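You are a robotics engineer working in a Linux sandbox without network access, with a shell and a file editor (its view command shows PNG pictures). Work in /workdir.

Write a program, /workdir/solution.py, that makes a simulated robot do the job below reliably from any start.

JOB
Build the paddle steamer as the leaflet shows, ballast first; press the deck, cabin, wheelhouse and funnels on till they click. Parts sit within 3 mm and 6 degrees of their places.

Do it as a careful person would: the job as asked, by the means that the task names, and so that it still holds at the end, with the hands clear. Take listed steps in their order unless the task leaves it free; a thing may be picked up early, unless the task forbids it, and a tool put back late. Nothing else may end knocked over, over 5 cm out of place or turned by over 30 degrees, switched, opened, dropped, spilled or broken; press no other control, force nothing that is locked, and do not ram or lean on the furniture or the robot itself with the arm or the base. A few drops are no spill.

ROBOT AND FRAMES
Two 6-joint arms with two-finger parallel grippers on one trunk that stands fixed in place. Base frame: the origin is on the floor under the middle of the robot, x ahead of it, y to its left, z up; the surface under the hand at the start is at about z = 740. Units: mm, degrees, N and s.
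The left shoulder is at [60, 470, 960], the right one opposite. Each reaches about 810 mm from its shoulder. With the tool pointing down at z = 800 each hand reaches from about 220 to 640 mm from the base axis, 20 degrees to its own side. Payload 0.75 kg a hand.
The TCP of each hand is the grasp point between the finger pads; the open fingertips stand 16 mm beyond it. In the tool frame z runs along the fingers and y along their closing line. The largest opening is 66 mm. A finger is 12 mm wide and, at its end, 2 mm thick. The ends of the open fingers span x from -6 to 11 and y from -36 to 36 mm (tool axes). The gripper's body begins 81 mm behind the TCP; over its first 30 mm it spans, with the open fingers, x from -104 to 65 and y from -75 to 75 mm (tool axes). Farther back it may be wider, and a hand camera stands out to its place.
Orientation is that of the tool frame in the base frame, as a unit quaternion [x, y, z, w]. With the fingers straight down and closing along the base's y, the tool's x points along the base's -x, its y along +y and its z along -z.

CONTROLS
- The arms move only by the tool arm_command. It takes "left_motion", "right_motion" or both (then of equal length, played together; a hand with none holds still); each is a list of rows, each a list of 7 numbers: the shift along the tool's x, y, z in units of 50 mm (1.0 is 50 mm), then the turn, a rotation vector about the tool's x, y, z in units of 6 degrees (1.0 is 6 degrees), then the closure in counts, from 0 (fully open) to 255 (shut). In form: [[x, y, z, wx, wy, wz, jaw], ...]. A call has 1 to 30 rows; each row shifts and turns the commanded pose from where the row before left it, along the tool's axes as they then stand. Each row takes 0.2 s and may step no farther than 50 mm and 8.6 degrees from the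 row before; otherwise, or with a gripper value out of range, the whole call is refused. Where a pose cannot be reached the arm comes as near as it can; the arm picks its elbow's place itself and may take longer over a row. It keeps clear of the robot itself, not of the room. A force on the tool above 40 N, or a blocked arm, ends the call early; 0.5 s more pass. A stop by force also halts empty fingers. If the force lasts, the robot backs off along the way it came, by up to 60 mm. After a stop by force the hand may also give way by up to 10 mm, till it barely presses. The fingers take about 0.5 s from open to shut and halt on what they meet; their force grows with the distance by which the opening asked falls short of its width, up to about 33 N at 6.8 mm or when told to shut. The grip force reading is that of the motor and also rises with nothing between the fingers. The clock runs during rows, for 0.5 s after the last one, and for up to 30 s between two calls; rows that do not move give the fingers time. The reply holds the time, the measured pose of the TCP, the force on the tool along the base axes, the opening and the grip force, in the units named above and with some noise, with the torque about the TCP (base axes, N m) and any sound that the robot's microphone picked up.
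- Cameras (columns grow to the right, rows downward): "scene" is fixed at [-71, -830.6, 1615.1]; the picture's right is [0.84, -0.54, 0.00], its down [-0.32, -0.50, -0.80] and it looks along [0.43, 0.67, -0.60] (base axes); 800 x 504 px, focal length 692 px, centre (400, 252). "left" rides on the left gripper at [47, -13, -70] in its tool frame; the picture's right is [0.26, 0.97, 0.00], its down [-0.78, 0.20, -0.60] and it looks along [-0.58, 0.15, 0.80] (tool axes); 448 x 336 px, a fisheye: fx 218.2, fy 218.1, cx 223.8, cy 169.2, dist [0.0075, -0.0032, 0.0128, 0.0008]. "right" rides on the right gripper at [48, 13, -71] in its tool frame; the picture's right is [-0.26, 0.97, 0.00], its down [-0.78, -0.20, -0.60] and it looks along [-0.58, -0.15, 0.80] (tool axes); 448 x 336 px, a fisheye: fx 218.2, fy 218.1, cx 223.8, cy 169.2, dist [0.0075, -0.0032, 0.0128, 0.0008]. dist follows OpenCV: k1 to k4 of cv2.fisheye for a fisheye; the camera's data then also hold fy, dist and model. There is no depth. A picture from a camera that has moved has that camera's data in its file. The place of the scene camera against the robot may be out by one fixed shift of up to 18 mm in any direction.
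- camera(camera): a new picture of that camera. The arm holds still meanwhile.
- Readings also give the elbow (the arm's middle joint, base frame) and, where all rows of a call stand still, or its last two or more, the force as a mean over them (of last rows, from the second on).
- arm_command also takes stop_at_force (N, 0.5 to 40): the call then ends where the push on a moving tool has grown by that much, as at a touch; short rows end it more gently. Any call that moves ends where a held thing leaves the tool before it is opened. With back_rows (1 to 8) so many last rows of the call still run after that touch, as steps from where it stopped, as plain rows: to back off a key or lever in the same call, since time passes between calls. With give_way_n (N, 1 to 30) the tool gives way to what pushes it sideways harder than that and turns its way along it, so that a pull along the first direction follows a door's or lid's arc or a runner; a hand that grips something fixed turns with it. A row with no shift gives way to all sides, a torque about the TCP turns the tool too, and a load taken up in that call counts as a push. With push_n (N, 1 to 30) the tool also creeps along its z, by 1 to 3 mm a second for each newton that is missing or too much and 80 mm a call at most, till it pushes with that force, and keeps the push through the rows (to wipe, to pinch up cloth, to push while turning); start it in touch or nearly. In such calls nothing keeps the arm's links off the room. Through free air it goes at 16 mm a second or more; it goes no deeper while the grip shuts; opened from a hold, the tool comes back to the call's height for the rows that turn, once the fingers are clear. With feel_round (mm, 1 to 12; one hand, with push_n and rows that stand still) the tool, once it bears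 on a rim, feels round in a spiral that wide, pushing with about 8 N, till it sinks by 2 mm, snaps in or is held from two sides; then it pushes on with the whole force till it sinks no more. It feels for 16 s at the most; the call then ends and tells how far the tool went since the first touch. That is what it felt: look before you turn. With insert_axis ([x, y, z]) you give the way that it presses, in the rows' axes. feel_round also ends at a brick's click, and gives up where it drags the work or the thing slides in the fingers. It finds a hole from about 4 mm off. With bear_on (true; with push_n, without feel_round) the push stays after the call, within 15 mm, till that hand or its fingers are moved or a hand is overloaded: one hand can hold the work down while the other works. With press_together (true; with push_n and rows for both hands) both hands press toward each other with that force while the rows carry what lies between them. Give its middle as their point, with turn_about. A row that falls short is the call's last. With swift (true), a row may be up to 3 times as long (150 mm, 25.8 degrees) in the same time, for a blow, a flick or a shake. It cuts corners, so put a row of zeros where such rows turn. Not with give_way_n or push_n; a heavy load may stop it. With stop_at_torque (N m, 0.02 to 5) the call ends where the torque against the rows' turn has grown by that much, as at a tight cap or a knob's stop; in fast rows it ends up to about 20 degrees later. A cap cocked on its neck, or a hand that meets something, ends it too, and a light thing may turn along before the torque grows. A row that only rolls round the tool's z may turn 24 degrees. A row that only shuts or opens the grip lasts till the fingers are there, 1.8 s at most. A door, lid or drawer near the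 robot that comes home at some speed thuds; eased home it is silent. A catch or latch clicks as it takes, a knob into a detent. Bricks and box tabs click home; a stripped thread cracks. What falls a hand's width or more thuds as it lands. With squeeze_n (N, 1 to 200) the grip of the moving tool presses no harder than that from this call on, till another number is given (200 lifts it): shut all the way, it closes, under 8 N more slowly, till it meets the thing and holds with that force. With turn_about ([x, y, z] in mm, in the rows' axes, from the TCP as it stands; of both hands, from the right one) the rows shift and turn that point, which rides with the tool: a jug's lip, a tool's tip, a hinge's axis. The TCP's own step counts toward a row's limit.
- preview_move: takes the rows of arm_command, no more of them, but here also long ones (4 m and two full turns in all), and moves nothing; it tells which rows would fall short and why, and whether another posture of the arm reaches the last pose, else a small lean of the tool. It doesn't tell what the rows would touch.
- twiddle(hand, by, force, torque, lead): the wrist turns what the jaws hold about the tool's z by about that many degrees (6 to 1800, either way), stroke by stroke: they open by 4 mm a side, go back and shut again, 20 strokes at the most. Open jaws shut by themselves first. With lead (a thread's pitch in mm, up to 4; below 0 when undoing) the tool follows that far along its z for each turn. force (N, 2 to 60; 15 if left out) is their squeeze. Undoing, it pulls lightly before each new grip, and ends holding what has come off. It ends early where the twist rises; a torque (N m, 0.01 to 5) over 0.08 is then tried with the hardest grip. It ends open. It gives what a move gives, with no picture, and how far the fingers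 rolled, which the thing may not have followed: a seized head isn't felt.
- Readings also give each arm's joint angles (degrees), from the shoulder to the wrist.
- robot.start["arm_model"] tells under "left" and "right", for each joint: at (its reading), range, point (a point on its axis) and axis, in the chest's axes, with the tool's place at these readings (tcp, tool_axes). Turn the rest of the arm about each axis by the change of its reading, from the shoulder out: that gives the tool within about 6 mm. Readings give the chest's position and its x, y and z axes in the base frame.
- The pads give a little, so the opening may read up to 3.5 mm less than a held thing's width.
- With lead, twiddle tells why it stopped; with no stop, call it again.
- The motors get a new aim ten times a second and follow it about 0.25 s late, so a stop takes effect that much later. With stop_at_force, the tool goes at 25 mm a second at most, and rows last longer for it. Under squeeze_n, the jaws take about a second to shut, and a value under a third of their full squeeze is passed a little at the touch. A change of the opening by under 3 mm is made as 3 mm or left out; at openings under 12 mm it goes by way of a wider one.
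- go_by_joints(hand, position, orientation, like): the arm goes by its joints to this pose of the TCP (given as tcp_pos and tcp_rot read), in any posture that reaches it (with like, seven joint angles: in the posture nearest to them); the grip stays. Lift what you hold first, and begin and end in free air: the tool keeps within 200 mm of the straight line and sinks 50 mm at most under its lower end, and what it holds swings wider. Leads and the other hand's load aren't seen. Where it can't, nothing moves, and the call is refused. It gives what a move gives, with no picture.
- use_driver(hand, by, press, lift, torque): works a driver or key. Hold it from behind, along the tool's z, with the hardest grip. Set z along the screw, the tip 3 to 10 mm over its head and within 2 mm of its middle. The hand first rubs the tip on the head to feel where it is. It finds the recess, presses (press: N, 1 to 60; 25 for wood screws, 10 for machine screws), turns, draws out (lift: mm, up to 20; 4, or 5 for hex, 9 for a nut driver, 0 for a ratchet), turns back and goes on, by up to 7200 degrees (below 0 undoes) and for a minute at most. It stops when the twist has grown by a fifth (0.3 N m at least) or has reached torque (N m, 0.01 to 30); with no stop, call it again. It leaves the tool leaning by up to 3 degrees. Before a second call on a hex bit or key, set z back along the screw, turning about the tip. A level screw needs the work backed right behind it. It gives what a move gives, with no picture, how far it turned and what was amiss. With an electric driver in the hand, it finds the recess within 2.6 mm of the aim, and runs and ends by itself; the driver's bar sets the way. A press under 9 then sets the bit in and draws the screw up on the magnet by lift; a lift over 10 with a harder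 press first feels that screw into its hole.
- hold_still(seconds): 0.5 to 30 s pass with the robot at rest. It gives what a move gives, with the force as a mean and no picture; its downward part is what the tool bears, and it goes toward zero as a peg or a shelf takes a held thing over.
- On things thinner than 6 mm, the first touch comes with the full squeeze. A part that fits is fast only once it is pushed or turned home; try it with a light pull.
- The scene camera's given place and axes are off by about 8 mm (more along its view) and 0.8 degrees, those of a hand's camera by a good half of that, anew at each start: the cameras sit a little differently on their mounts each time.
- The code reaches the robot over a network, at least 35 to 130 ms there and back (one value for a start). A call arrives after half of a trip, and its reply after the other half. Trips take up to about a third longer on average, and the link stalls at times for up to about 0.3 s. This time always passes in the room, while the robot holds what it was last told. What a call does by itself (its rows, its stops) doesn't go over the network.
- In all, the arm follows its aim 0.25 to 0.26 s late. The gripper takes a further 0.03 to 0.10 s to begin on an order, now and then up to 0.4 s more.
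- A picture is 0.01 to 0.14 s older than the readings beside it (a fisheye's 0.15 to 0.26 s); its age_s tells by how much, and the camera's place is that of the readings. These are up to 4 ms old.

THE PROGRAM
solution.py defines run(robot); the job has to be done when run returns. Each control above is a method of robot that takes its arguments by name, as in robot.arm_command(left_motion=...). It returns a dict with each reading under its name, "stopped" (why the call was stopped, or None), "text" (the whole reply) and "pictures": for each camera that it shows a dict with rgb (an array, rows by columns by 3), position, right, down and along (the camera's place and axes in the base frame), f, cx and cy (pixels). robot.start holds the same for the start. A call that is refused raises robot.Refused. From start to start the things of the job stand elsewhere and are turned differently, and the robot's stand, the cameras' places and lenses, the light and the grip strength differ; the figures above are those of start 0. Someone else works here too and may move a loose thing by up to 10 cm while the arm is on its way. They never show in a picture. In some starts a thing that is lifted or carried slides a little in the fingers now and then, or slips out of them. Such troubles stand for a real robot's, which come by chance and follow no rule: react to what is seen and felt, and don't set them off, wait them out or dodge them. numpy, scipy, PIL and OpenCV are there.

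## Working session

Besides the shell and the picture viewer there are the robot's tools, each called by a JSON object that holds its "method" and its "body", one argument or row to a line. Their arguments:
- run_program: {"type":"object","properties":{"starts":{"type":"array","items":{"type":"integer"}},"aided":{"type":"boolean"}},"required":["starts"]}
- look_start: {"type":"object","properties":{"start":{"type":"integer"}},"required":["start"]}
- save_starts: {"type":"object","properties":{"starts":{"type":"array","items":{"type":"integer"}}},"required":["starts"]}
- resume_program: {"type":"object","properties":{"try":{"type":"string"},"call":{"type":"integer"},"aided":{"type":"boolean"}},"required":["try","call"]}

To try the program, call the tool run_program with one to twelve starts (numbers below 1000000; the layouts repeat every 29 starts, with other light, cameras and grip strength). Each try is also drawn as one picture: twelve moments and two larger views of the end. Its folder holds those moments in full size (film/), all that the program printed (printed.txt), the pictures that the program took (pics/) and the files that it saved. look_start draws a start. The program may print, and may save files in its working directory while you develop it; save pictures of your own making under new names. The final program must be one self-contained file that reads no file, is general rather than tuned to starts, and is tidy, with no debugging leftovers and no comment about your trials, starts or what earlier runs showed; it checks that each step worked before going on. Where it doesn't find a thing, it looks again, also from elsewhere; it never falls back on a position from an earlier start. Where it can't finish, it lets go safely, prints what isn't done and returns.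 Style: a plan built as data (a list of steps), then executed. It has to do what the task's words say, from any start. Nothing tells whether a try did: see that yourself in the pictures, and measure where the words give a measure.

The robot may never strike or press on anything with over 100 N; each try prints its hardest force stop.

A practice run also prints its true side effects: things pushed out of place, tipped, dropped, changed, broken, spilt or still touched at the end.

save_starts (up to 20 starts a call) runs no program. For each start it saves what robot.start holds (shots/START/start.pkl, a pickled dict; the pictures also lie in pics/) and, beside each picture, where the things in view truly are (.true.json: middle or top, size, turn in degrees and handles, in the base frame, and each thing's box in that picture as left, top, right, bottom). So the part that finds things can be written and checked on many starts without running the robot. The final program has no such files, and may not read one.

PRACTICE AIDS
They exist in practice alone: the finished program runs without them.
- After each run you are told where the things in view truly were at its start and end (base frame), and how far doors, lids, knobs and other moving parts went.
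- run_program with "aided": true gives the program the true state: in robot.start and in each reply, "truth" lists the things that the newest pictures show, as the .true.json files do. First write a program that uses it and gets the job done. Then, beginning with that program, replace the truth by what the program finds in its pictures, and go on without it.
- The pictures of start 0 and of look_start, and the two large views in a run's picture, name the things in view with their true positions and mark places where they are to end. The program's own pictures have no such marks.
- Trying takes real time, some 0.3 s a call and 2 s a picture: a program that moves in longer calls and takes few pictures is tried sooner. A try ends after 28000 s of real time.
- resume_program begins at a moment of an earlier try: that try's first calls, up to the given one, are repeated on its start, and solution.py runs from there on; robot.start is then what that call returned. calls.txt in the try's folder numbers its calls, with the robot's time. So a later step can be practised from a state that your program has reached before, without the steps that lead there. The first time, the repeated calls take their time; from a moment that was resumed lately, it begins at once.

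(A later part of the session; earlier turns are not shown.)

```bash
cd /workdir && ls && wc -l src/*.py && cat src/m_grips.py
```

```text
allt.pkl
build.py
dev
mont.py
pics
resume.txt
runs
shots
solution.py
src
src_016
src_020
src_023
src_027
start0
tab.py
v
    91 src/a_geom.py
   109 src/b_shape.py
   148 src/c_parts.py
   255 src/d_view.py
    69 src/e_fit.py
    57 src/f_search.py
   210 src/g_arm.py
   134 src/h_room.py
   144 src/j_scan.py
    75 src/k_ways.py
   178 src/l_survey.py
   205 src/m_grips.py
    48 src/n_plan.py
   426 src/o_build.py
  2149 total
# ---------------------------------------------------------------- how to take hold of the parts

PAD = np.array([3.4, 0, 16])        # the middle of the fingertips, in the tool's axes
TRIES = 4                           # how often a part is offered up before it is gripped anew
REGRIP = 2.5                        # what it costs to put a part down and take it again
# How far a grip may be askew and short, and by how much the fingers open wider than the part; the best ways first.
MAKESHIFTS = ((0, 0, 10), (0, 1.5, 10), (0, 0, 5), (10, 0, 12), (0, 1.5, 5), (10, 2, 12), (20, 0, 15), (0, 4, 10), (20, 3, 15))
SNUG = 3                            # the fingers narrow to this much over a part's width as they come down to the table
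PITCHES = [start + step for start in range(0, 360, 90) for step in (*np.arange(0, 90, 7.5), 41.5, 48.5)]
UNSTEADY = {("mast", UPRIGHT), ("wheel", (30, 0, 0))}      # no part is put down like this


@dataclass
class Pinch:
    """A line along which the fingers can close on a part."""
    centre: tuple
    axis: np.ndarray
    width: float
    depth: float = 5        # how far the fingertips reach beyond the line
    cost: float = 0
    rough: bool = False     # good enough to move the part on the table, not to fit it


def wall_pinches():
    middle = inset(OUTLINE, 1.75)
    walls = [(a + (b - a) * share, unit(b - a)) for a, b in zip(middle, np.roll(middle, -1, 0))
             for share in ((0.1, 0.25, 0.5, 0.75, 0.9) if np.linalg.norm(b - a) > 100 else (0.5,))]
    return [Pinch((*at, RIM - 9), np.cross(Z, [*along, 0]), 3.5, 6, np.linalg.norm(at + [15, 0]) / 30 - 1.4) for at, along in walls]


def all_round(centre, *details):
    return [Pinch(centre, turn(Z * yaw) @ X, *details) for yaw in range(0, 180, 15)]


PINCHES = {
    "hull": wall_pinches(),
    "ballast": [Pinch((0, 0, 15), Y, 20), Pinch((7, 0, 11), Y, 20, cost=1), Pinch((0, 0, 15), X, 30, rough=True),
                Pinch((0, 4, 11), X, 30, rough=True), Pinch((0, 5, 10), Z, 21, rough=True)],
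    "wheel": [Pinch((18, 0, 0), Z, 50.6), Pinch((0, 0, 23.6), X, 52, cost=3, rough=True)],
    "deck": [Pinch((-14, 0, 8), Y, 38.3), Pinch((6, 0, 8), Y, 38.3, cost=0.6), *all_round((78, 0, 9.5), 16.2, 4, 1, True),
             *all_round((-88, 24, 9.5), 8.6, 4, 2.5, True), *all_round((-88, -24, 9.5), 8.6, 4, 2.5, True)],
    "barrel": [Pinch((0, 0, 19), Y, 20.2)],
    "lifebuoy": [Pinch((0, 0, 4.9), Y, 30, depth=3), Pinch((0, 0, 4.9), Y, 30, 0, 2, True)],
    "cabin": [Pinch((0, 0, 17), Y, 45.5), Pinch((28, 0, 36), X, 20.3, 3, 2, True), Pinch((10, 17, 14.6), Z, ROOF, 5, 2, True),
              Pinch((10, -17, 14.6), Z, ROOF, 5, 2, True), *all_round((-4, 0, 38), 12.7, 4, 1, True)],
    "funnel": [Pinch((0, 0, 26), Y, 20), Pinch((0, 0, 22), Y, 20, 2.5, 1), Pinch((0, 0, 23), Z, 46, 0, 3, True)],
    "wheelhouse": [Pinch((0, 0, 17), Y, 37), Pinch((0, 0, 17), X, 29, cost=0.3), Pinch((0, 8, 15), Z, 30, cost=2, rough=True)],
    "mast": [Pinch((0, 0, 42), Y, 12), Pinch((0, 0, 60), Y, 12, cost=0.3), Pinch((0, 0, 52), Y, 12, 2, 1)],
    "funnel top": [Pinch((0, 0, 8.5), Y, 22, depth=4.5)],
    "pennant": [Pinch((0, 0, 13), Y, 12), Pinch((0, 0, 11), Z, 22, 3, 1, True),
                *(Pinch((0, 0, 13), turn(Z * yaw) @ X, 12, -1.55, 2, True) for yaw in (-30, 30))],
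}


class Grips:
    """All the tool poses, in a part's axes, with which its pinches can be made."""

    def __init__(self, kind):
        frames, pinches = [], []
        for pinch, sign, pitch in itertools.product(PINCHES[kind.name], (1, -1), PITCHES):
            y, z = sign * pinch.axis, -X if abs(pinch.axis[2]) > 0.5 else -Z
            rotation = np.c_[np.cross(y, z), y, z] @ turn(Y * pitch)
            frames.append(pose(pinch.centre + rotation @ (pinch.depth * Z - PAD), rotation))
            pinches.append(pinch)
        free = clearance(np.array(frames), np.array([pinch.width + SNUG for pinch in pinches]), kind.skin) > 0
        self.frames, self.pinches = np.array(frames)[free], [pinch for pinch, ok in zip(pinches, free) if ok]
        self.widths, self.costs, self.rough = np.array([(pinch.width, pinch.cost, pinch.rough) for pinch in self.pinches]).T


def effort(room, arm, frames, grips, widths, points, wider=10, fussy=1, rough=False):
    """What it costs to have the tool in each grip on a part in each of the poses; infinite where it cannot be done.

    The points are those of the things in the way; a rough reckoning takes the gripper's body for a ball.
    """
    tilt, slope = (np.degrees(np.arccos(np.clip(-frames[:, 2, :3] @ grips[:, :3, axis].T, -1, 1))) for axis in (2, 1))
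    slope, result = abs(slope - 90), np.full(tilt.shape, np.inf)
    row, column = np.nonzero((tilt < 54) & (slope < 36))
    tools = frames[row] @ grips[column]
    costs = arm.strain(tools) + arm.strain(shifted(tools, 15 * Z - 15 * tools[:, :3, 2]))
    costs += fussy * (tilt[row, column] / 50) ** 2 + (slope[row, column] / 22) ** 2 + 12 * (slope[row, column] > 26)
    for failed in room.failed:
        costs += 2 * np.exp(-(((tools - failed) / [0.55, 0.55, 0.55, 20]) ** 2).sum((1, 2)))
    row, column, tools, costs = (values[np.isfinite(costs)] for values in (row, column, tools, costs))
    corners = gripper_corners(tools, widths[column] + SNUG)
    tips, body = room.headroom(corners[:, :16]), room.headroom(corners[:, 16:])
    costs += np.where((tips > 0.4) & (body > 4), np.exp(-tips / 1.5) + 2 * np.exp(-body / 8), np.inf)
    possible = np.isfinite(costs)
    if rough:
        spare = cKDTree(points[::5]).query(apply(tools[possible], [(-20, 0, -130)])[:, 0], distance_upper_bound=130)[0]
        costs[possible] += np.maximum(130 - spare, 0) / 8
    else:
        spare = clearance(tools[possible], widths[column[possible]] + wider, points)
        costs[possible] += np.where(spare > 0.8, 3 * np.exp(-spare / 3.5), np.inf)
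    result[row, column] = costs
    return result


def free_spots(room, arm, thing):
    """Points on the bare table within the arm's reach; first those that are handy and leave a part most room."""
    spots = np.array([[x, y * arm.side, TABLE] for x in range(240, 600, 20) for y in range(0, 481, 20)], float)
    spots = spots[room.ground(spots, 20) == TABLE]
    worth = np.minimum(cKDTree(room.obstacles(thing)[:, :2]).query(spots[:, :2])[0] - thing.kind.shape.radius, 110)
    return spots[np.argsort(0.35 * abs(np.linalg.norm((spots - arm.shoulder)[:, :2], axis=1) - 360) - worth)]


def stopovers(room, arm, thing):
    """Poses in which a part can be put down to be gripped anew."""
    kind, others = thing.kind, cKDTree(room.obstacles(thing)[:, :2])
    attitudes = np.array([kind.resting(turn(Z * yaw) @ turn(rest), 0 * Z) for rest in kind.rests
                          if rest != INVERTED and (kind.name, rest) not in UNSTEADY
                          for yaw in range(0, 360 if kind.folds or rest != UPRIGHT else 1, 15 if kind.folds else 30)])
    corners = kind.shape.corners[ConvexHull(kind.shape.corners).vertices]
    outlines, taken, found = apply(attitudes, np.vstack([corners, kind.skin[::40]])), [], []
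    for spot in free_spots(room, arm, thing):
        if len(taken) < 3 and all(np.linalg.norm(spot - other) > 70 for other in taken):
            points = outlines + spot
            free = (others.query(points[..., :2])[0] > 25) & (room.ground(points, 10) == TABLE)
            free = (free & (points[..., 0] > TABLE_FROM[0] + 50) & (abs(points[..., 1]) < TABLE_TO[1] - 190)).all(1)
            if free.mean() > 0.3:
                taken.append(spot)
                found += list(shifted(attitudes[free], spot))
    return found


def present_grip(arm):
    """The grip that an arm has, as a stack of one; drawn back a little, as the fingertips may touch what the part is set on."""
    return (inverse(arm.grip) @ pose(-2 * Z))[None]


def resting_place(room, arm):
    """The easiest pose in which to leave the part that an arm holds; at worst, it is set down just as it hangs."""
    thing, width = arm.load, np.array([arm.pinch.width])
    frames = np.reshape([stop @ thing.kind.twins() for stop in stopovers(room, arm, thing)], (-1, 4, 4))
    costs = effort(room, arm, frames, present_grip(arm), width, room.obstacles(thing))
    if np.isfinite(costs).any():
        return frames[costs.argmin()]
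    frame = thing.kind.resting(DOWN @ arm.grip[:3, :3], free_spots(room, arm, thing)[0])
    return shifted(frame, -Z * min(0, room.headroom(gripper_corners(frame @ present_grip(arm), width + 10))[0] - 2))


class Route:
    """The cheapest way to bring a part to its goal, putting it down on the way to grip it anew where that helps."""

    def __init__(self, room, arms, thing, goal, fitting):
        self.room, self.arms, self.thing, self.fitting = room, arms, thing, fitting
        kind = thing.kind
        self.grips, self.twins = Grips(kind), kind.twins()
        self.goals = goal @ self.twins
        self.stops = {arm: stopovers(room, arm, thing) for arm in arms}
        self.onward, self.from_stop = {}, {}
        for arm in arms:
            direct = self.at_goal(arm, self.grips.frames, self.grips.widths, self.grips.rough).min(0)
            at_stops = self.at_stops(arm, self.grips.frames, self.grips.widths).min(1)
            self.onward[arm] = direct + self.grips.costs
            for _ in range(3):
                self.from_stop[arm] = (at_stops + self.onward[arm]).min(1) + REGRIP
                by_stop = (at_stops + self.from_stop[arm][:, None]).min(0, initial=np.inf)
                self.onward[arm] = np.minimum(direct, by_stop) + self.grips.costs

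    def near(self, frame):
        """Points on the things round a pose, and on the boards' edges."""
        points = np.vstack([self.room.obstacles(self.thing), *(apply(board.frame, board.kind.shape.points) for board in self.room.boards)])
        return points[np.linalg.norm(points - frame[:3, 3], axis=1) < 330]

    def at_goal(self, arm, grips, widths, rough):
        costs = effort(self.room, arm, self.goals, grips, widths, self.near(self.goals[0]), 7, 1 + 8 * self.fitting)
        return np.where(rough * self.fitting > 0, np.inf, costs)

    def at_stops(self, arm, grips, widths):
        frames = np.reshape([stop @ self.twins for stop in self.stops[arm]], (-1, 4, 4))
        costs = effort(self.room, arm, frames, grips, widths, self.room.obstacles(self.thing), rough=True)
        return costs.reshape(-1, len(self.twins), len(grips))

    def best_grip(self):
        """The arm to take the part with, the part's pose, the tool's pose in the part's axes, and the pinch.

        Where no grip is free, the fingers come a little askew or short; they square the part as they shut.
        """
        frames, points, best = self.thing.frame @ self.twins, self.near(self.thing.frame), (np.inf,)
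        for askew, short, wider in MAKESHIFTS:
            for arm, way in itertools.product(self.arms, {askew, -askew}):
                useful = np.flatnonzero(np.isfinite(self.onward[arm]))
                grips = self.grips.frames[useful] @ pose(PAD - short * Z) @ spin(Z * way) @ pose(-PAD)
                costs = effort(self.room, arm, frames, grips, self.grips.widths[useful], points, wider) + self.onward[arm][useful]
                if costs.size and costs.min() < best[0]:
                    twin, grip = np.unravel_index(costs.argmin(), costs.shape)
                    best = (costs.min(), arm, frames[twin], grips[grip], self.grips.pinches[useful[grip]])
            if np.isfinite(best[0]):
                self.cost = best[0] + 100 * MAKESHIFTS.index((askew, short, wider))  # DEV
                return best[1:]
            frames = self.thing.frame @ self.thing.kind.twins(72)
        raise Mishap(f"the {self.thing.kind.name} cannot be gripped where it lies")

    def best_destination(self, arm):
        """Where to bring the part as the arm holds it: a pose, and whether that is the goal."""
        grip, width = present_grip(arm), np.array([arm.pinch.width])
        direct = self.at_goal(arm, grip, width, arm.pinch.rough)[:, 0] + 100 * (arm.tries >= TRIES)
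        by_stop = self.at_stops(arm, grip, width)[..., 0] + self.from_stop[arm][:, None]
        for number in np.argsort(by_stop, None)[:np.sum(by_stop < direct.min())]:
            frame = self.stops[arm][number // len(self.twins)] @ self.twins[number % len(self.twins)]
            if clearance(frame @ grip, width + 10, self.near(frame))[0] > 12:
                return frame, False
        if np.isinf(direct.min()):
            return resting_place(self.room, arm), False
        return self.goals[direct.argmin()], True
```

```bash
cd /workdir && cat src/o_build.py
```

```text
# ---------------------------------------------------------------- handling the parts

FIRM = doubt([0.6, 0.3, 0.6], [0.7, 1.2, 0.7])      # of a part's pose in the fingers
SLID = doubt([1, 0.4, 1], [2.5, 4, 2])
SWUNG = doubt([7, 0.5, 7], [3, 15, 3])
FIRST = 3                                           # a score that makes a part the first of its kind to be taken
STRUCTURE = ("hull", "wheel", "deck", "cabin")      # the parts that show best where the boat is
WIDE_SIDE = 19.65                                   # a wider opening than this holds a ballast block by its height


def apart(thing, points):
    return all(np.linalg.norm(thing.middle - point) > 18 for point in points)


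def way_out(thing, tool):
    """How far the tool has to draw back for its fingertips to be clear of a part between them."""
    points = apply(inverse(tool), thing.skin)
    return max(25, PAD[2] + 12 - points[np.linalg.norm(points[:, :2], axis=1) < 25, 2].min(initial=0))


def back_off(arm, thing, opening):
    arm.set_opening(opening)
    arm.slide(arm.tool @ pose(-Z * way_out(thing, arm.tool)))


def grip_on(arm, thing, pinch):
    """A part's pose in the fingers that have just shut on it, and so have squared and centred it."""
    held = inverse(arm.tool) @ thing.frame
    centre, axis = pose(apply(held, pinch.centre)), held[:3, :3] @ pinch.axis
    held = shifted(centre @ pose(rotation=swing(axis, Y * np.sign(axis[1]))) @ inverse(centre) @ held, -Y * centre[1, 3])
    if thing.kind.name == "ballast" and not pinch.axis[0] and (arm.gap > WIDE_SIDE) != bool(pinch.axis[2]):
        return held @ QUARTER_ROLL, replace(pinch, rough=not pinch.rough)
    return held, pinch


def regard(room, arm, view):
    """How the part sits in the fingers now; takes note if it has slid or swung."""
    thing, tool = arm.load, arm.tool
    if arm.gap < 0.4 * arm.pinch.width:
        raise Mishap(f"the {thing.kind.name} has left the fingers")
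    guess, others = tool @ arm.grip, [other.solid for other in room.things if other is not thing]
    change = lever(guess[:3, 3] - apply(tool, PAD)) @ np.kron(np.eye(2), tool[:3, :3])

    def judge(prior, schedule, start, handicap):
        found = fit([view], [(thing.kind.shape, pose())], guess, change @ prior @ change.T, schedule, others, start=start)
        return found.quality + cover(view, thing.kind, found.frame, others)[0] - handicap, found.frame

    downs = np.c_[[arm.plumb, -tool[2, :3]] * (X + Z), np.zeros((2, 3))]
    down = tool[:3, :3] @ unit(downs.sum(0)[:3])
    found = [judge(FIRM, NEAR, guess, 0)]
    found += [judge(SLID + 12 * downs.T @ downs, MEDIUM, shifted(guess, down * depth), 0.08) for depth in (-2, 4, 10)]
    found += [judge(SWUNG, FAR[1:], shifted(guess, down * depth), 0.3) for depth in (0, 15)]
    if max(score for score, _ in found) < 1:
        found += [judge(SWUNG, FAR[1:], shifted(guess, tool[:3, :3] @ way * 14), 0.35) for way in (X, -X, Z, -Z)]
    best = int(np.argmax([score for score, _ in found]))
    trace("held", thing.kind.name, best=best, q=np.array([s for s, _ in found]), change=np.linalg.solve(change, difference(found[best][1], guess)), grip=arm.grip, plumb=arm.plumb)  # DEV
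    thing.frame = found[best][1]
    if best:
        arm.grip = inverse(tool) @ thing.frame
        shift, swung = np.linalg.norm(np.linalg.solve(change, difference(thing.frame, guess)).reshape(2, 3), axis=1)
        if shift > 5 or swung > 8:
            raise Mishap(f"the {thing.kind.name} has slid in the fingers")
    return inverse(tool) @ thing.frame


def sight_boat(room, views):
    """Brings the boat's place up to date. False if the pictures show something else where it should be."""
    hull, main = room.boat[0], [thing for thing in room.boat if thing.kind.name in STRUCTURE]
    guess = pose([*hull.frame[:2, 3], TABLE], turn(Z * heading(hull.frame[:3, 0])))
    found = fit(views, [(thing.kind.shape, inverse(hull.frame) @ thing.frame) for thing in main], guess,
                doubt([4, 4, 1.5], [0.7, 0.7, 2]), FAR[2:], [thing.solid for thing in room.things if thing not in main],
                WOBBLE if len(views) > 1 else None)
    trace("boat", "", q=found.quality, length=found.length, moved=difference(found.frame, hull.frame), z=found.frame[2, 3] - TABLE)  # DEV
    if found.quality < (0.2 if any(thing.kind.name == "deck" for thing in main) else 0.45):
        return found.length < 250
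    room.move_boat(found.frame)
    return True


def boat_by_colour(room, views):
    """The place round its last one at which the pictures show most of the boat's colours."""
    old = best = room.boat[0].frame
    points, steps = np.vstack([thing.skin for thing in room.boat]), np.mgrid[-10:11, -10:11, -5:6].reshape(3, -1).T
    for shift, yaw in ((12, 6), (3, 2)):
        frames = pose(best[:3, 3] + steps * [shift, shift, 0], turns(Z, steps[:, 2] * yaw) @ best[:3, :3])
        total = -1e-4 * abs(steps).sum(1)
        for view in views:
            eye = apply(old @ inverse(best), view.eye)
            rays = unit(points[::len(points) // 600] - eye)
            distance, paints, _ = cast(eye, rays, [thing.solid for thing in room.boat])
            telling = (paints != "") & (paints != "tan")
            probes = apply(inverse(old), eye + rays[telling] * distance[telling, None])
            pixels = view.project(apply(frames, probes)).swapaxes(0, 1)
            total += ((view.likeness(pixels, paints[telling]) - 0.3) * view.shows(pixels) * sample(view.open, pixels)).mean(0)
        best = frames[total.argmax()]
    return best


def carrier_pose(room, views, parent):
    """The pose of a part of the boat; the small ones sit with some play, and are looked at by themselves."""
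    if parent.kind.name in STRUCTURE:
        return parent.frame
    own = fit(views[-1:], [(parent.kind.shape, pose())], parent.frame, doubt([0.6, 0.6, 0.2], [1.5, 1.5, 0.1]), MEDIUM,
              [thing.solid for thing in room.things if thing is not parent])
    trace("parent", parent.kind.name, q=own.quality, moved=difference(own.frame, parent.frame))  # DEV
    return own.frame


class Builder:
    def __init__(self, robot):
        self.room, self.arms = Room(), [Arm(robot, name) for name in ("left", "right")]
        self.fitted = {}        # the part of each step that is done
        self.boat_lost = False
        self.troubles = []      # where parts lay that could not be taken

    # Looking

    def only(self, arm):
        """Gets the other arm out of the way."""
        park(self.room, self.arms[arm is self.arms[0]])
        return arm

    def watch(self, point, distance, count, earlier=()):
        """Pictures of a point from new sides, by the nearest empty hand that can look there."""
        views = []
        for arm in sorted(self.arms, key=lambda arm: np.linalg.norm(point - arm.shoulder) + 60 * arm.parked):
            if not (views or arm.load) and viewpoint(self.room, arm, point, distance) is not None:
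                for _ in range(count):
                    views.append(look(self.room, self.only(arm), point, distance, [*earlier, *views]))
        return views

    def find(self, kind, besides=()):
        """A loose part of that kind, just seen from close by. Each round of the table asks less of its looks."""
        room, earlier = self.room, []
        for least in kind.least - np.array([0, 0.12, 0.24]):
            spots, doubted = [spot for arm in self.arms for spot in table_spots(arm)], []
            while spots:
                options = [thing for thing in room.lying(kind) if len(doubted) < 6 and apart(thing, [*besides, *doubted])]
                thing = min(options, default=None, key=lambda thing: sum(not apart(thing, [at]) for at in self.troubles))
                if thing:
                    point = thing.middle
                    views = self.watch(point, 120 + 0.5 * kind.shape.radius, 2, earlier)
                    review(room, views, thing)
                    trace("find", kind.name, views, [(t.kind.name, t.frame, t.score) for t in room.loose], score=[round(t.score, 2) for t in room.lying(kind)])  # DEV
                    for thing in sorted(room.lying(kind), key=lambda thing: not apart(thing, self.troubles)):
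                        if np.linalg.norm(thing.middle - point) < 45 and thing.score > least and apart(thing, besides):
                            return thing
                    doubted.append(point)
                    spots = [point, *sorted(spots, key=lambda spot: np.linalg.norm(spot - point))]
                else:
                    views = self.watch(spots.pop(0), 235, 1, earlier)
                    review(room, views)
                    trace("seek", kind.name, views, [(t.kind.name, t.frame, t.score) for t in room.loose])  # DEV
                earlier = (earlier + views)[-6:]
        raise Impasse(f"no {kind.name} was found")

    def count_parts(self):
        """Looks closer till every part is accounted for, so that none stands unseen in the arms' way."""
        for kind in (KINDS[name] for name in ("mast", *SEARCH_ORDER)):
            sure = [thing.middle for thing in self.room.lying(kind) if thing.score > kind.least + 0.25]
            with suppress(Impasse, Mishap):
                while len(sure) < kind.count:
                    sure.append(self.find(kind, sure).middle)
        trace("counted", "", [], [(t.kind.name, t.frame, t.score) for t in self.room.loose])  # DEV

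    def find_boat(self):
        """Looks for the boat round where it last stood."""
        room, views = self.room, []
        for distance in (260, 200):
            views += self.watch(room.boat[0].middle, distance, 2, views)
            trace("reboat", "", views[-2:], [(t.kind.name, t.frame, 0) for t in room.boat], moved=difference(boat_by_colour(room, views[-2:]), room.boat[0].frame))  # DEV
            room.move_boat(boat_by_colour(room, views[-2:]))
            self.boat_lost = not sight_boat(room, views[-2:])
            if not self.boat_lost:
                return
        raise Mishap("the boat was not found")

    def confirm(self, step, views):
        """Makes sure that a step's part sits in its place, with a closer look if need be; else it counts as loose."""
        room, thing = self.room, self.fitted[step.name]
        for again in (False, True):
            views = self.watch(thing.middle, 120, 2) if again else views
            if not views:
                continue
            sight_boat(room, views)
            place = carrier_pose(room, views, self.fitted[step.on]) @ step.place
            seen = weigh(room, views, thing.kind, place, doubt([2, 2, 1.5], 4), but=thing)
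            off = difference(seen.frame, place)
            trace("check", step.name, views, [(thing.kind.name, seen.frame, 0)], score=seen.score, off=off)  # DEV
            if seen.score > 0.45 and np.linalg.norm(off[:3]) < 2.7 and np.linalg.norm(off[3:]) < 5:
                return
        del self.fitted[step.name]
        room.boat.remove(thing)
        room.loose.append(thing)
        thing.score = FIRST
        raise Mishap(f"the {step.name} is not in its place")

    # Handling

    def feel_ground(self, arm, thing, tool, view):
        """A low grip needs the table's true height. The fingertips feel for it, and the part is placed anew by that."""
        tips = gripper_corners(tool[None], arm.gap)[0, 8:16]
        touch = shifted(tool, -self.room.headroom(tips) * Z)
        arm.slide(shifted(touch, 4 * Z))
        arm.slide(shifted(touch, -2.5 * Z), 3)
        rise = apply(arm.tool, PAD)[2] - apply(touch, PAD)[2]
        afloat, sight = np.clip(thing.kind.lowest(thing.frame) - self.room.ground(thing.middle), 0, 3), view.eye - thing.middle
        thing.frame = shifted(thing.frame, sight / sight[2] * np.clip(rise - afloat, -3, 7))
        trace("touch", thing.kind.name, spare=self.room.headroom(tips), rise=rise, afloat=afloat, F=np.array(_R.last[arm.name + "_force"]))  # DEV

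    def pick(self, route):
        room, thing = self.room, route.thing
        self.troubles.append(thing.middle)
        arm, thing.frame, grip, pinch = route.best_grip()
        kind, tool = thing.kind, thing.frame @ grip
        openings = np.minimum(pinch.width + np.array([22, 16, 10, 5]), WIDEST)
        tools = np.array([tool] * len(openings))
        spare = np.minimum(clearance(tools, openings, route.near(tool), 4), [4, 4, 4, 1])
        opening = openings[np.minimum(spare, np.maximum(2 * room.headroom(gripper_corners(tools, openings)), [0, 0, 2, 2])).argmax()]
        room.failed.append(tool)
        self.only(arm).set_opening(opening, at_once=False)
        travel(room, arm, tool @ pose(-Z * way_out(thing, tool)))

        view = arm.snap()
        seen = weigh(room, [view], kind, thing.frame, thing.covariance + doubt([2, 2, 0.6], 0.7), but=thing)
        trace("last", kind.name, [view], [(kind.name, seen.frame, seen.score)], score=seen.score, moved=difference(seen.frame, thing.frame), cost=route.cost, tilt=angle_between(tool[:3, 2], -Z))  # DEV
        if seen.score < 0.66 * thing.score:
            raise Mishap(f"the {kind.name} is not where it was")
        thing.frame, tool = seen.frame, seen.frame @ grip
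        if room.headroom(gripper_corners(tool[None], opening))[0] < 2.5:
            self.feel_ground(arm, thing, tool, view)
            tool = thing.frame @ grip
            arm.set_opening(pinch.width + SNUG, at_once=False)
        arm.slide(tool)
        arm.settle(tool, PAD, 0.8, 1)
        arrived = np.linalg.norm(apply(arm.tool, PAD) - apply(tool, PAD)) < 4
        before = arm.tool  # DEV
        if arrived:
            arm.set_opening(0)
        trace("grip", kind.name, gap=arm.gap, width=pinch.width, miss=difference(inverse(tool) @ before, pose()), shut=difference(inverse(before) @ arm.tool, pose()))  # DEV
        if not max(-5, -0.6 * pinch.width) < arm.gap - pinch.width < 3:
            back_off(arm, thing, opening)
            raise Mishap(f"the fingers missed the {kind.name}")

        room.failed.pop()
        self.troubles.pop()
        if kind.name == "lifebuoy" and kind.lowest(thing.frame) > room.ground(thing.middle) + STAND / 2:
            room.stands.append(Thing(KINDS["stand"], pose(np.r_[thing.middle[:2], kind.lowest(thing.frame)])))
        arm.grip, arm.pinch = grip_on(arm, thing, pinch)
        arm.load, arm.plumb, arm.tries, arm.clicked = thing, -tool[2, :3], 0, False
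        room.loose.remove(thing)
        room.held.append(thing)
        arm.slide(raised(arm, arm.tool, arm.tool[2, 3] + 30))
        return arm

    def release(self, arm, among):
        thing, arm.load = arm.load, None
        self.room.held.remove(thing)
        among.append(thing)
        back_off(arm, thing, arm.pinch.width + 8)

    def put_down(self, arm, frame):
        room, thing = self.room, arm.load
        room.failed.append(frame @ inverse(arm.grip))
        travel(room, self.only(arm), shifted(frame, 25 * Z) @ inverse(arm.grip))
        view = arm.snap()
        tool = frame @ inverse(regard(room, arm, view))
        trace("put", arm.load.kind.name, [view], [(arm.load.kind.name, arm.load.frame, 0)], tilt=angle_between(tool[:3, 2], -Z), at=frame[:3, 3])  # DEV
        arm.slide(shifted(tool, 5 * Z))
        arm.slide(shifted(tool, -1.5 * Z), 3)
        trace("down", "", miss=difference(arm.tool, tool))  # DEV
        arm.follow([arm.joints])
        room.failed.pop()
        thing.score = FIRST
        self.release(arm, room.loose)

    def aim(self, arm, step, twin):
        """The tool's pose at which the part is seated, by a new picture; and that picture."""
        room, view = self.room, arm.snap()
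        held = regard(room, arm, view)
        self.boat_lost = not sight_boat(room, [view])
        if self.boat_lost:
            trace("lost", step.name, [view], [(t.kind.name, t.frame, 0) for t in room.held + room.boat])  # DEV
            raise Mishap("the boat is not where it was")
        seat = carrier_pose(room, [view], self.fitted[step.on]) @ step.place @ twin @ inverse(held)
        trace("aim", step.name, [view], [(t.kind.name, t.frame, 0) for t in room.held + room.boat], off=difference(arm.tool @ held, seat @ held))  # DEV
        return seat, view

    def sidestep(self, arm, view):
        """The pose near by from which the camera sees most of the hull past the part in the fingers."""
        hull, tool = self.room.boat[0], arm.tool
        points = np.vstack([gripper_corners(tool[None], arm.gap)[0], arm.load.skin])
        shifts = [shift for shift in turns(Z, np.arange(0, 360, 30)) @ (65 * X)
                  if arm.strain(shifted(tool, shift)) < 1 and self.room.headroom(points + shift) > 15]
        return shifted(tool, max(shifts, default=0, key=lambda shift: Edges(
            view, hull.kind.shape, shifted(hull.frame, -shift), [arm.load.solid]).lengths.sum()))

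    def insert(self, arm, step, twin):
        """Lowers the part on to its seat, watching as it goes, and presses it home if it has to click."""
        room = self.room
        seat = self.fitted[step.on].frame @ step.place @ twin @ inverse(arm.grip)
        foot = apply(arm.grip @ inverse(twin), (0, 0, 0))

        def off():
            return apply(arm.tool, foot) - apply(seat, foot)

        arm.tries += 1
        travel(room, self.only(arm), shifted(seat, Z * (step.entry + 22)))
        seat, view = self.aim(arm, step, twin)
        if step.hides:
            travel(room, arm, self.sidestep(arm, view))
            seat, _ = self.aim(arm, step, twin)
            travel(room, arm, shifted(seat, Z * (step.entry + 22)))
        arm.slide(shifted(seat, Z * (step.entry + 4)), 8)
        arm.settle(shifted(seat, Z * (step.entry + 4)), foot)
        seat, _ = self.aim(arm, step, twin)
        if np.linalg.norm(off()[:2]) > 0.5:
            arm.settle(shifted(seat, Z * (step.entry + 4)), foot)
        trace("over", "", off=off())  # DEV
        arm.slide(shifted(seat, Z * (step.entry - 5)), 3)
        trace("in", "", off=off(), want=step.entry - 5)  # DEV
        if off()[2] > step.entry - 2.5:
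            arm.feel_in()
            trace("felt", "", off=off())  # DEV
        if off()[2] < step.entry - 2.5:
            arm.slide(shifted(seat, -2 * Z), 4)
            trace("seat", "", off=off())  # DEV
            if step.click:
                arm.press()
        if not (arm.clicked if step.click else off()[2] < 3.5):
            self.boat_lost = arm.tries == 2
            raise Mishap(f"the {step.name} does not go home")

    # The steps

    def attempt(self, step):
        """Brings the step's part to its place, or to where it can be gripped better."""
        room, kind = self.room, KINDS[step.kind]
        arm = next((arm for arm in self.arms if arm.load), None)
        if not (arm and arm.clicked and step.click):
            if self.boat_lost:
                self.find_boat()
            thing = arm.load if arm else self.find(kind)
            goal = self.fitted[step.on].frame @ step.place if step.on else berth(room, thing)
            if not (step.on or arm) and (abs(difference(thing.frame, goal)) < [25, 20, 5, 5, 5, 10]).all():
                room.loose.remove(thing)
                room.boat.append(thing)
                self.fitted[step.name] = thing
                return
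            route = Route(room, self.arms, thing, goal, bool(step.on))
            arm = arm or self.pick(route)
            frame, final = route.best_destination(arm)
            if not (final and step.on):
                return self.put_down(arm, frame)
            self.insert(arm, step, inverse(goal) @ frame)
        thing = self.fitted[step.name] = arm.load
        thing.frame = self.fitted[step.on].frame @ step.place
        self.release(arm, room.boat)
        views = [arm.snap()]
        if step.click:
            self.boat_lost = not sight_boat(room, views)
        else:
            self.confirm(step, views)

    def take_stock(self):
        """A part that has left the fingers is taken to lie below them."""
        for arm in self.arms:
            if arm.load and arm.gap < 0.4 * arm.pinch.width:
                thing, arm.load = arm.load, None
                spot = np.r_[thing.middle[:2], self.room.ground(thing.middle)]
                thing.frame, thing.score = thing.kind.resting(thing.frame[:3, :3], spot), FIRST
                self.room.held.remove(thing)
                self.room.loose.append(thing)

    def carry_out(self, step):
        for _ in range(25):
            if step.name in self.fitted:
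                return
            checkpoint(self, step)  # DEV
            try:
                self.take_stock()
                self.attempt(step)
            except Mishap as mishap:
                trace("MISHAP", str(mishap))  # DEV
                print(f"{step.name}: {str(mishap)[:90]}")
        if step.name not in self.fitted:
            raise Impasse(f"the {step.name} could not be fitted")

    def inspect(self, steps):
        """Looks the finished boat over; a part that has been knocked out of its place is undone again."""
        views = self.watch(self.room.boat[0].middle + 30 * Z, 190, 3)
        for step in steps:
            if step.shows and not step.click and step.on in self.fitted:
                try:
                    thing = self.fitted[step.name]
                    self.confirm(step, best_views(views, thing.middle, thing.kind.shape.radius))
                except Mishap as mishap:
                    trace("MISHAP", str(mishap))  # DEV
                    print(mishap)

    def withdraw(self):
        """Puts down what a hand still holds, and gets both arms out of the way."""
        for arm in self.arms * 3:
            with suppress(Mishap):
                self.take_stock()
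                if arm.load:
                    self.put_down(arm, resting_place(self.room, arm))
                park(self.room, arm)


def run(robot):
    builder = Builder(robot)
    try:
        survey(builder.room, builder.arms)
        builder.count_parts()
        for _ in range(3):
            for step in PLAN:
                builder.carry_out(step)
            builder.inspect(PLAN)
            if len(builder.fitted) == len(PLAN):
                break
    except (Impasse, Mishap) as reason:
        print(f"Stopping: {reason}.")
    builder.withdraw()
    undone = [step.name for step in PLAN if step.name not in builder.fitted]
    print("Not done: " + ", ".join(undone) if undone else "The paddle steamer is built.")
```

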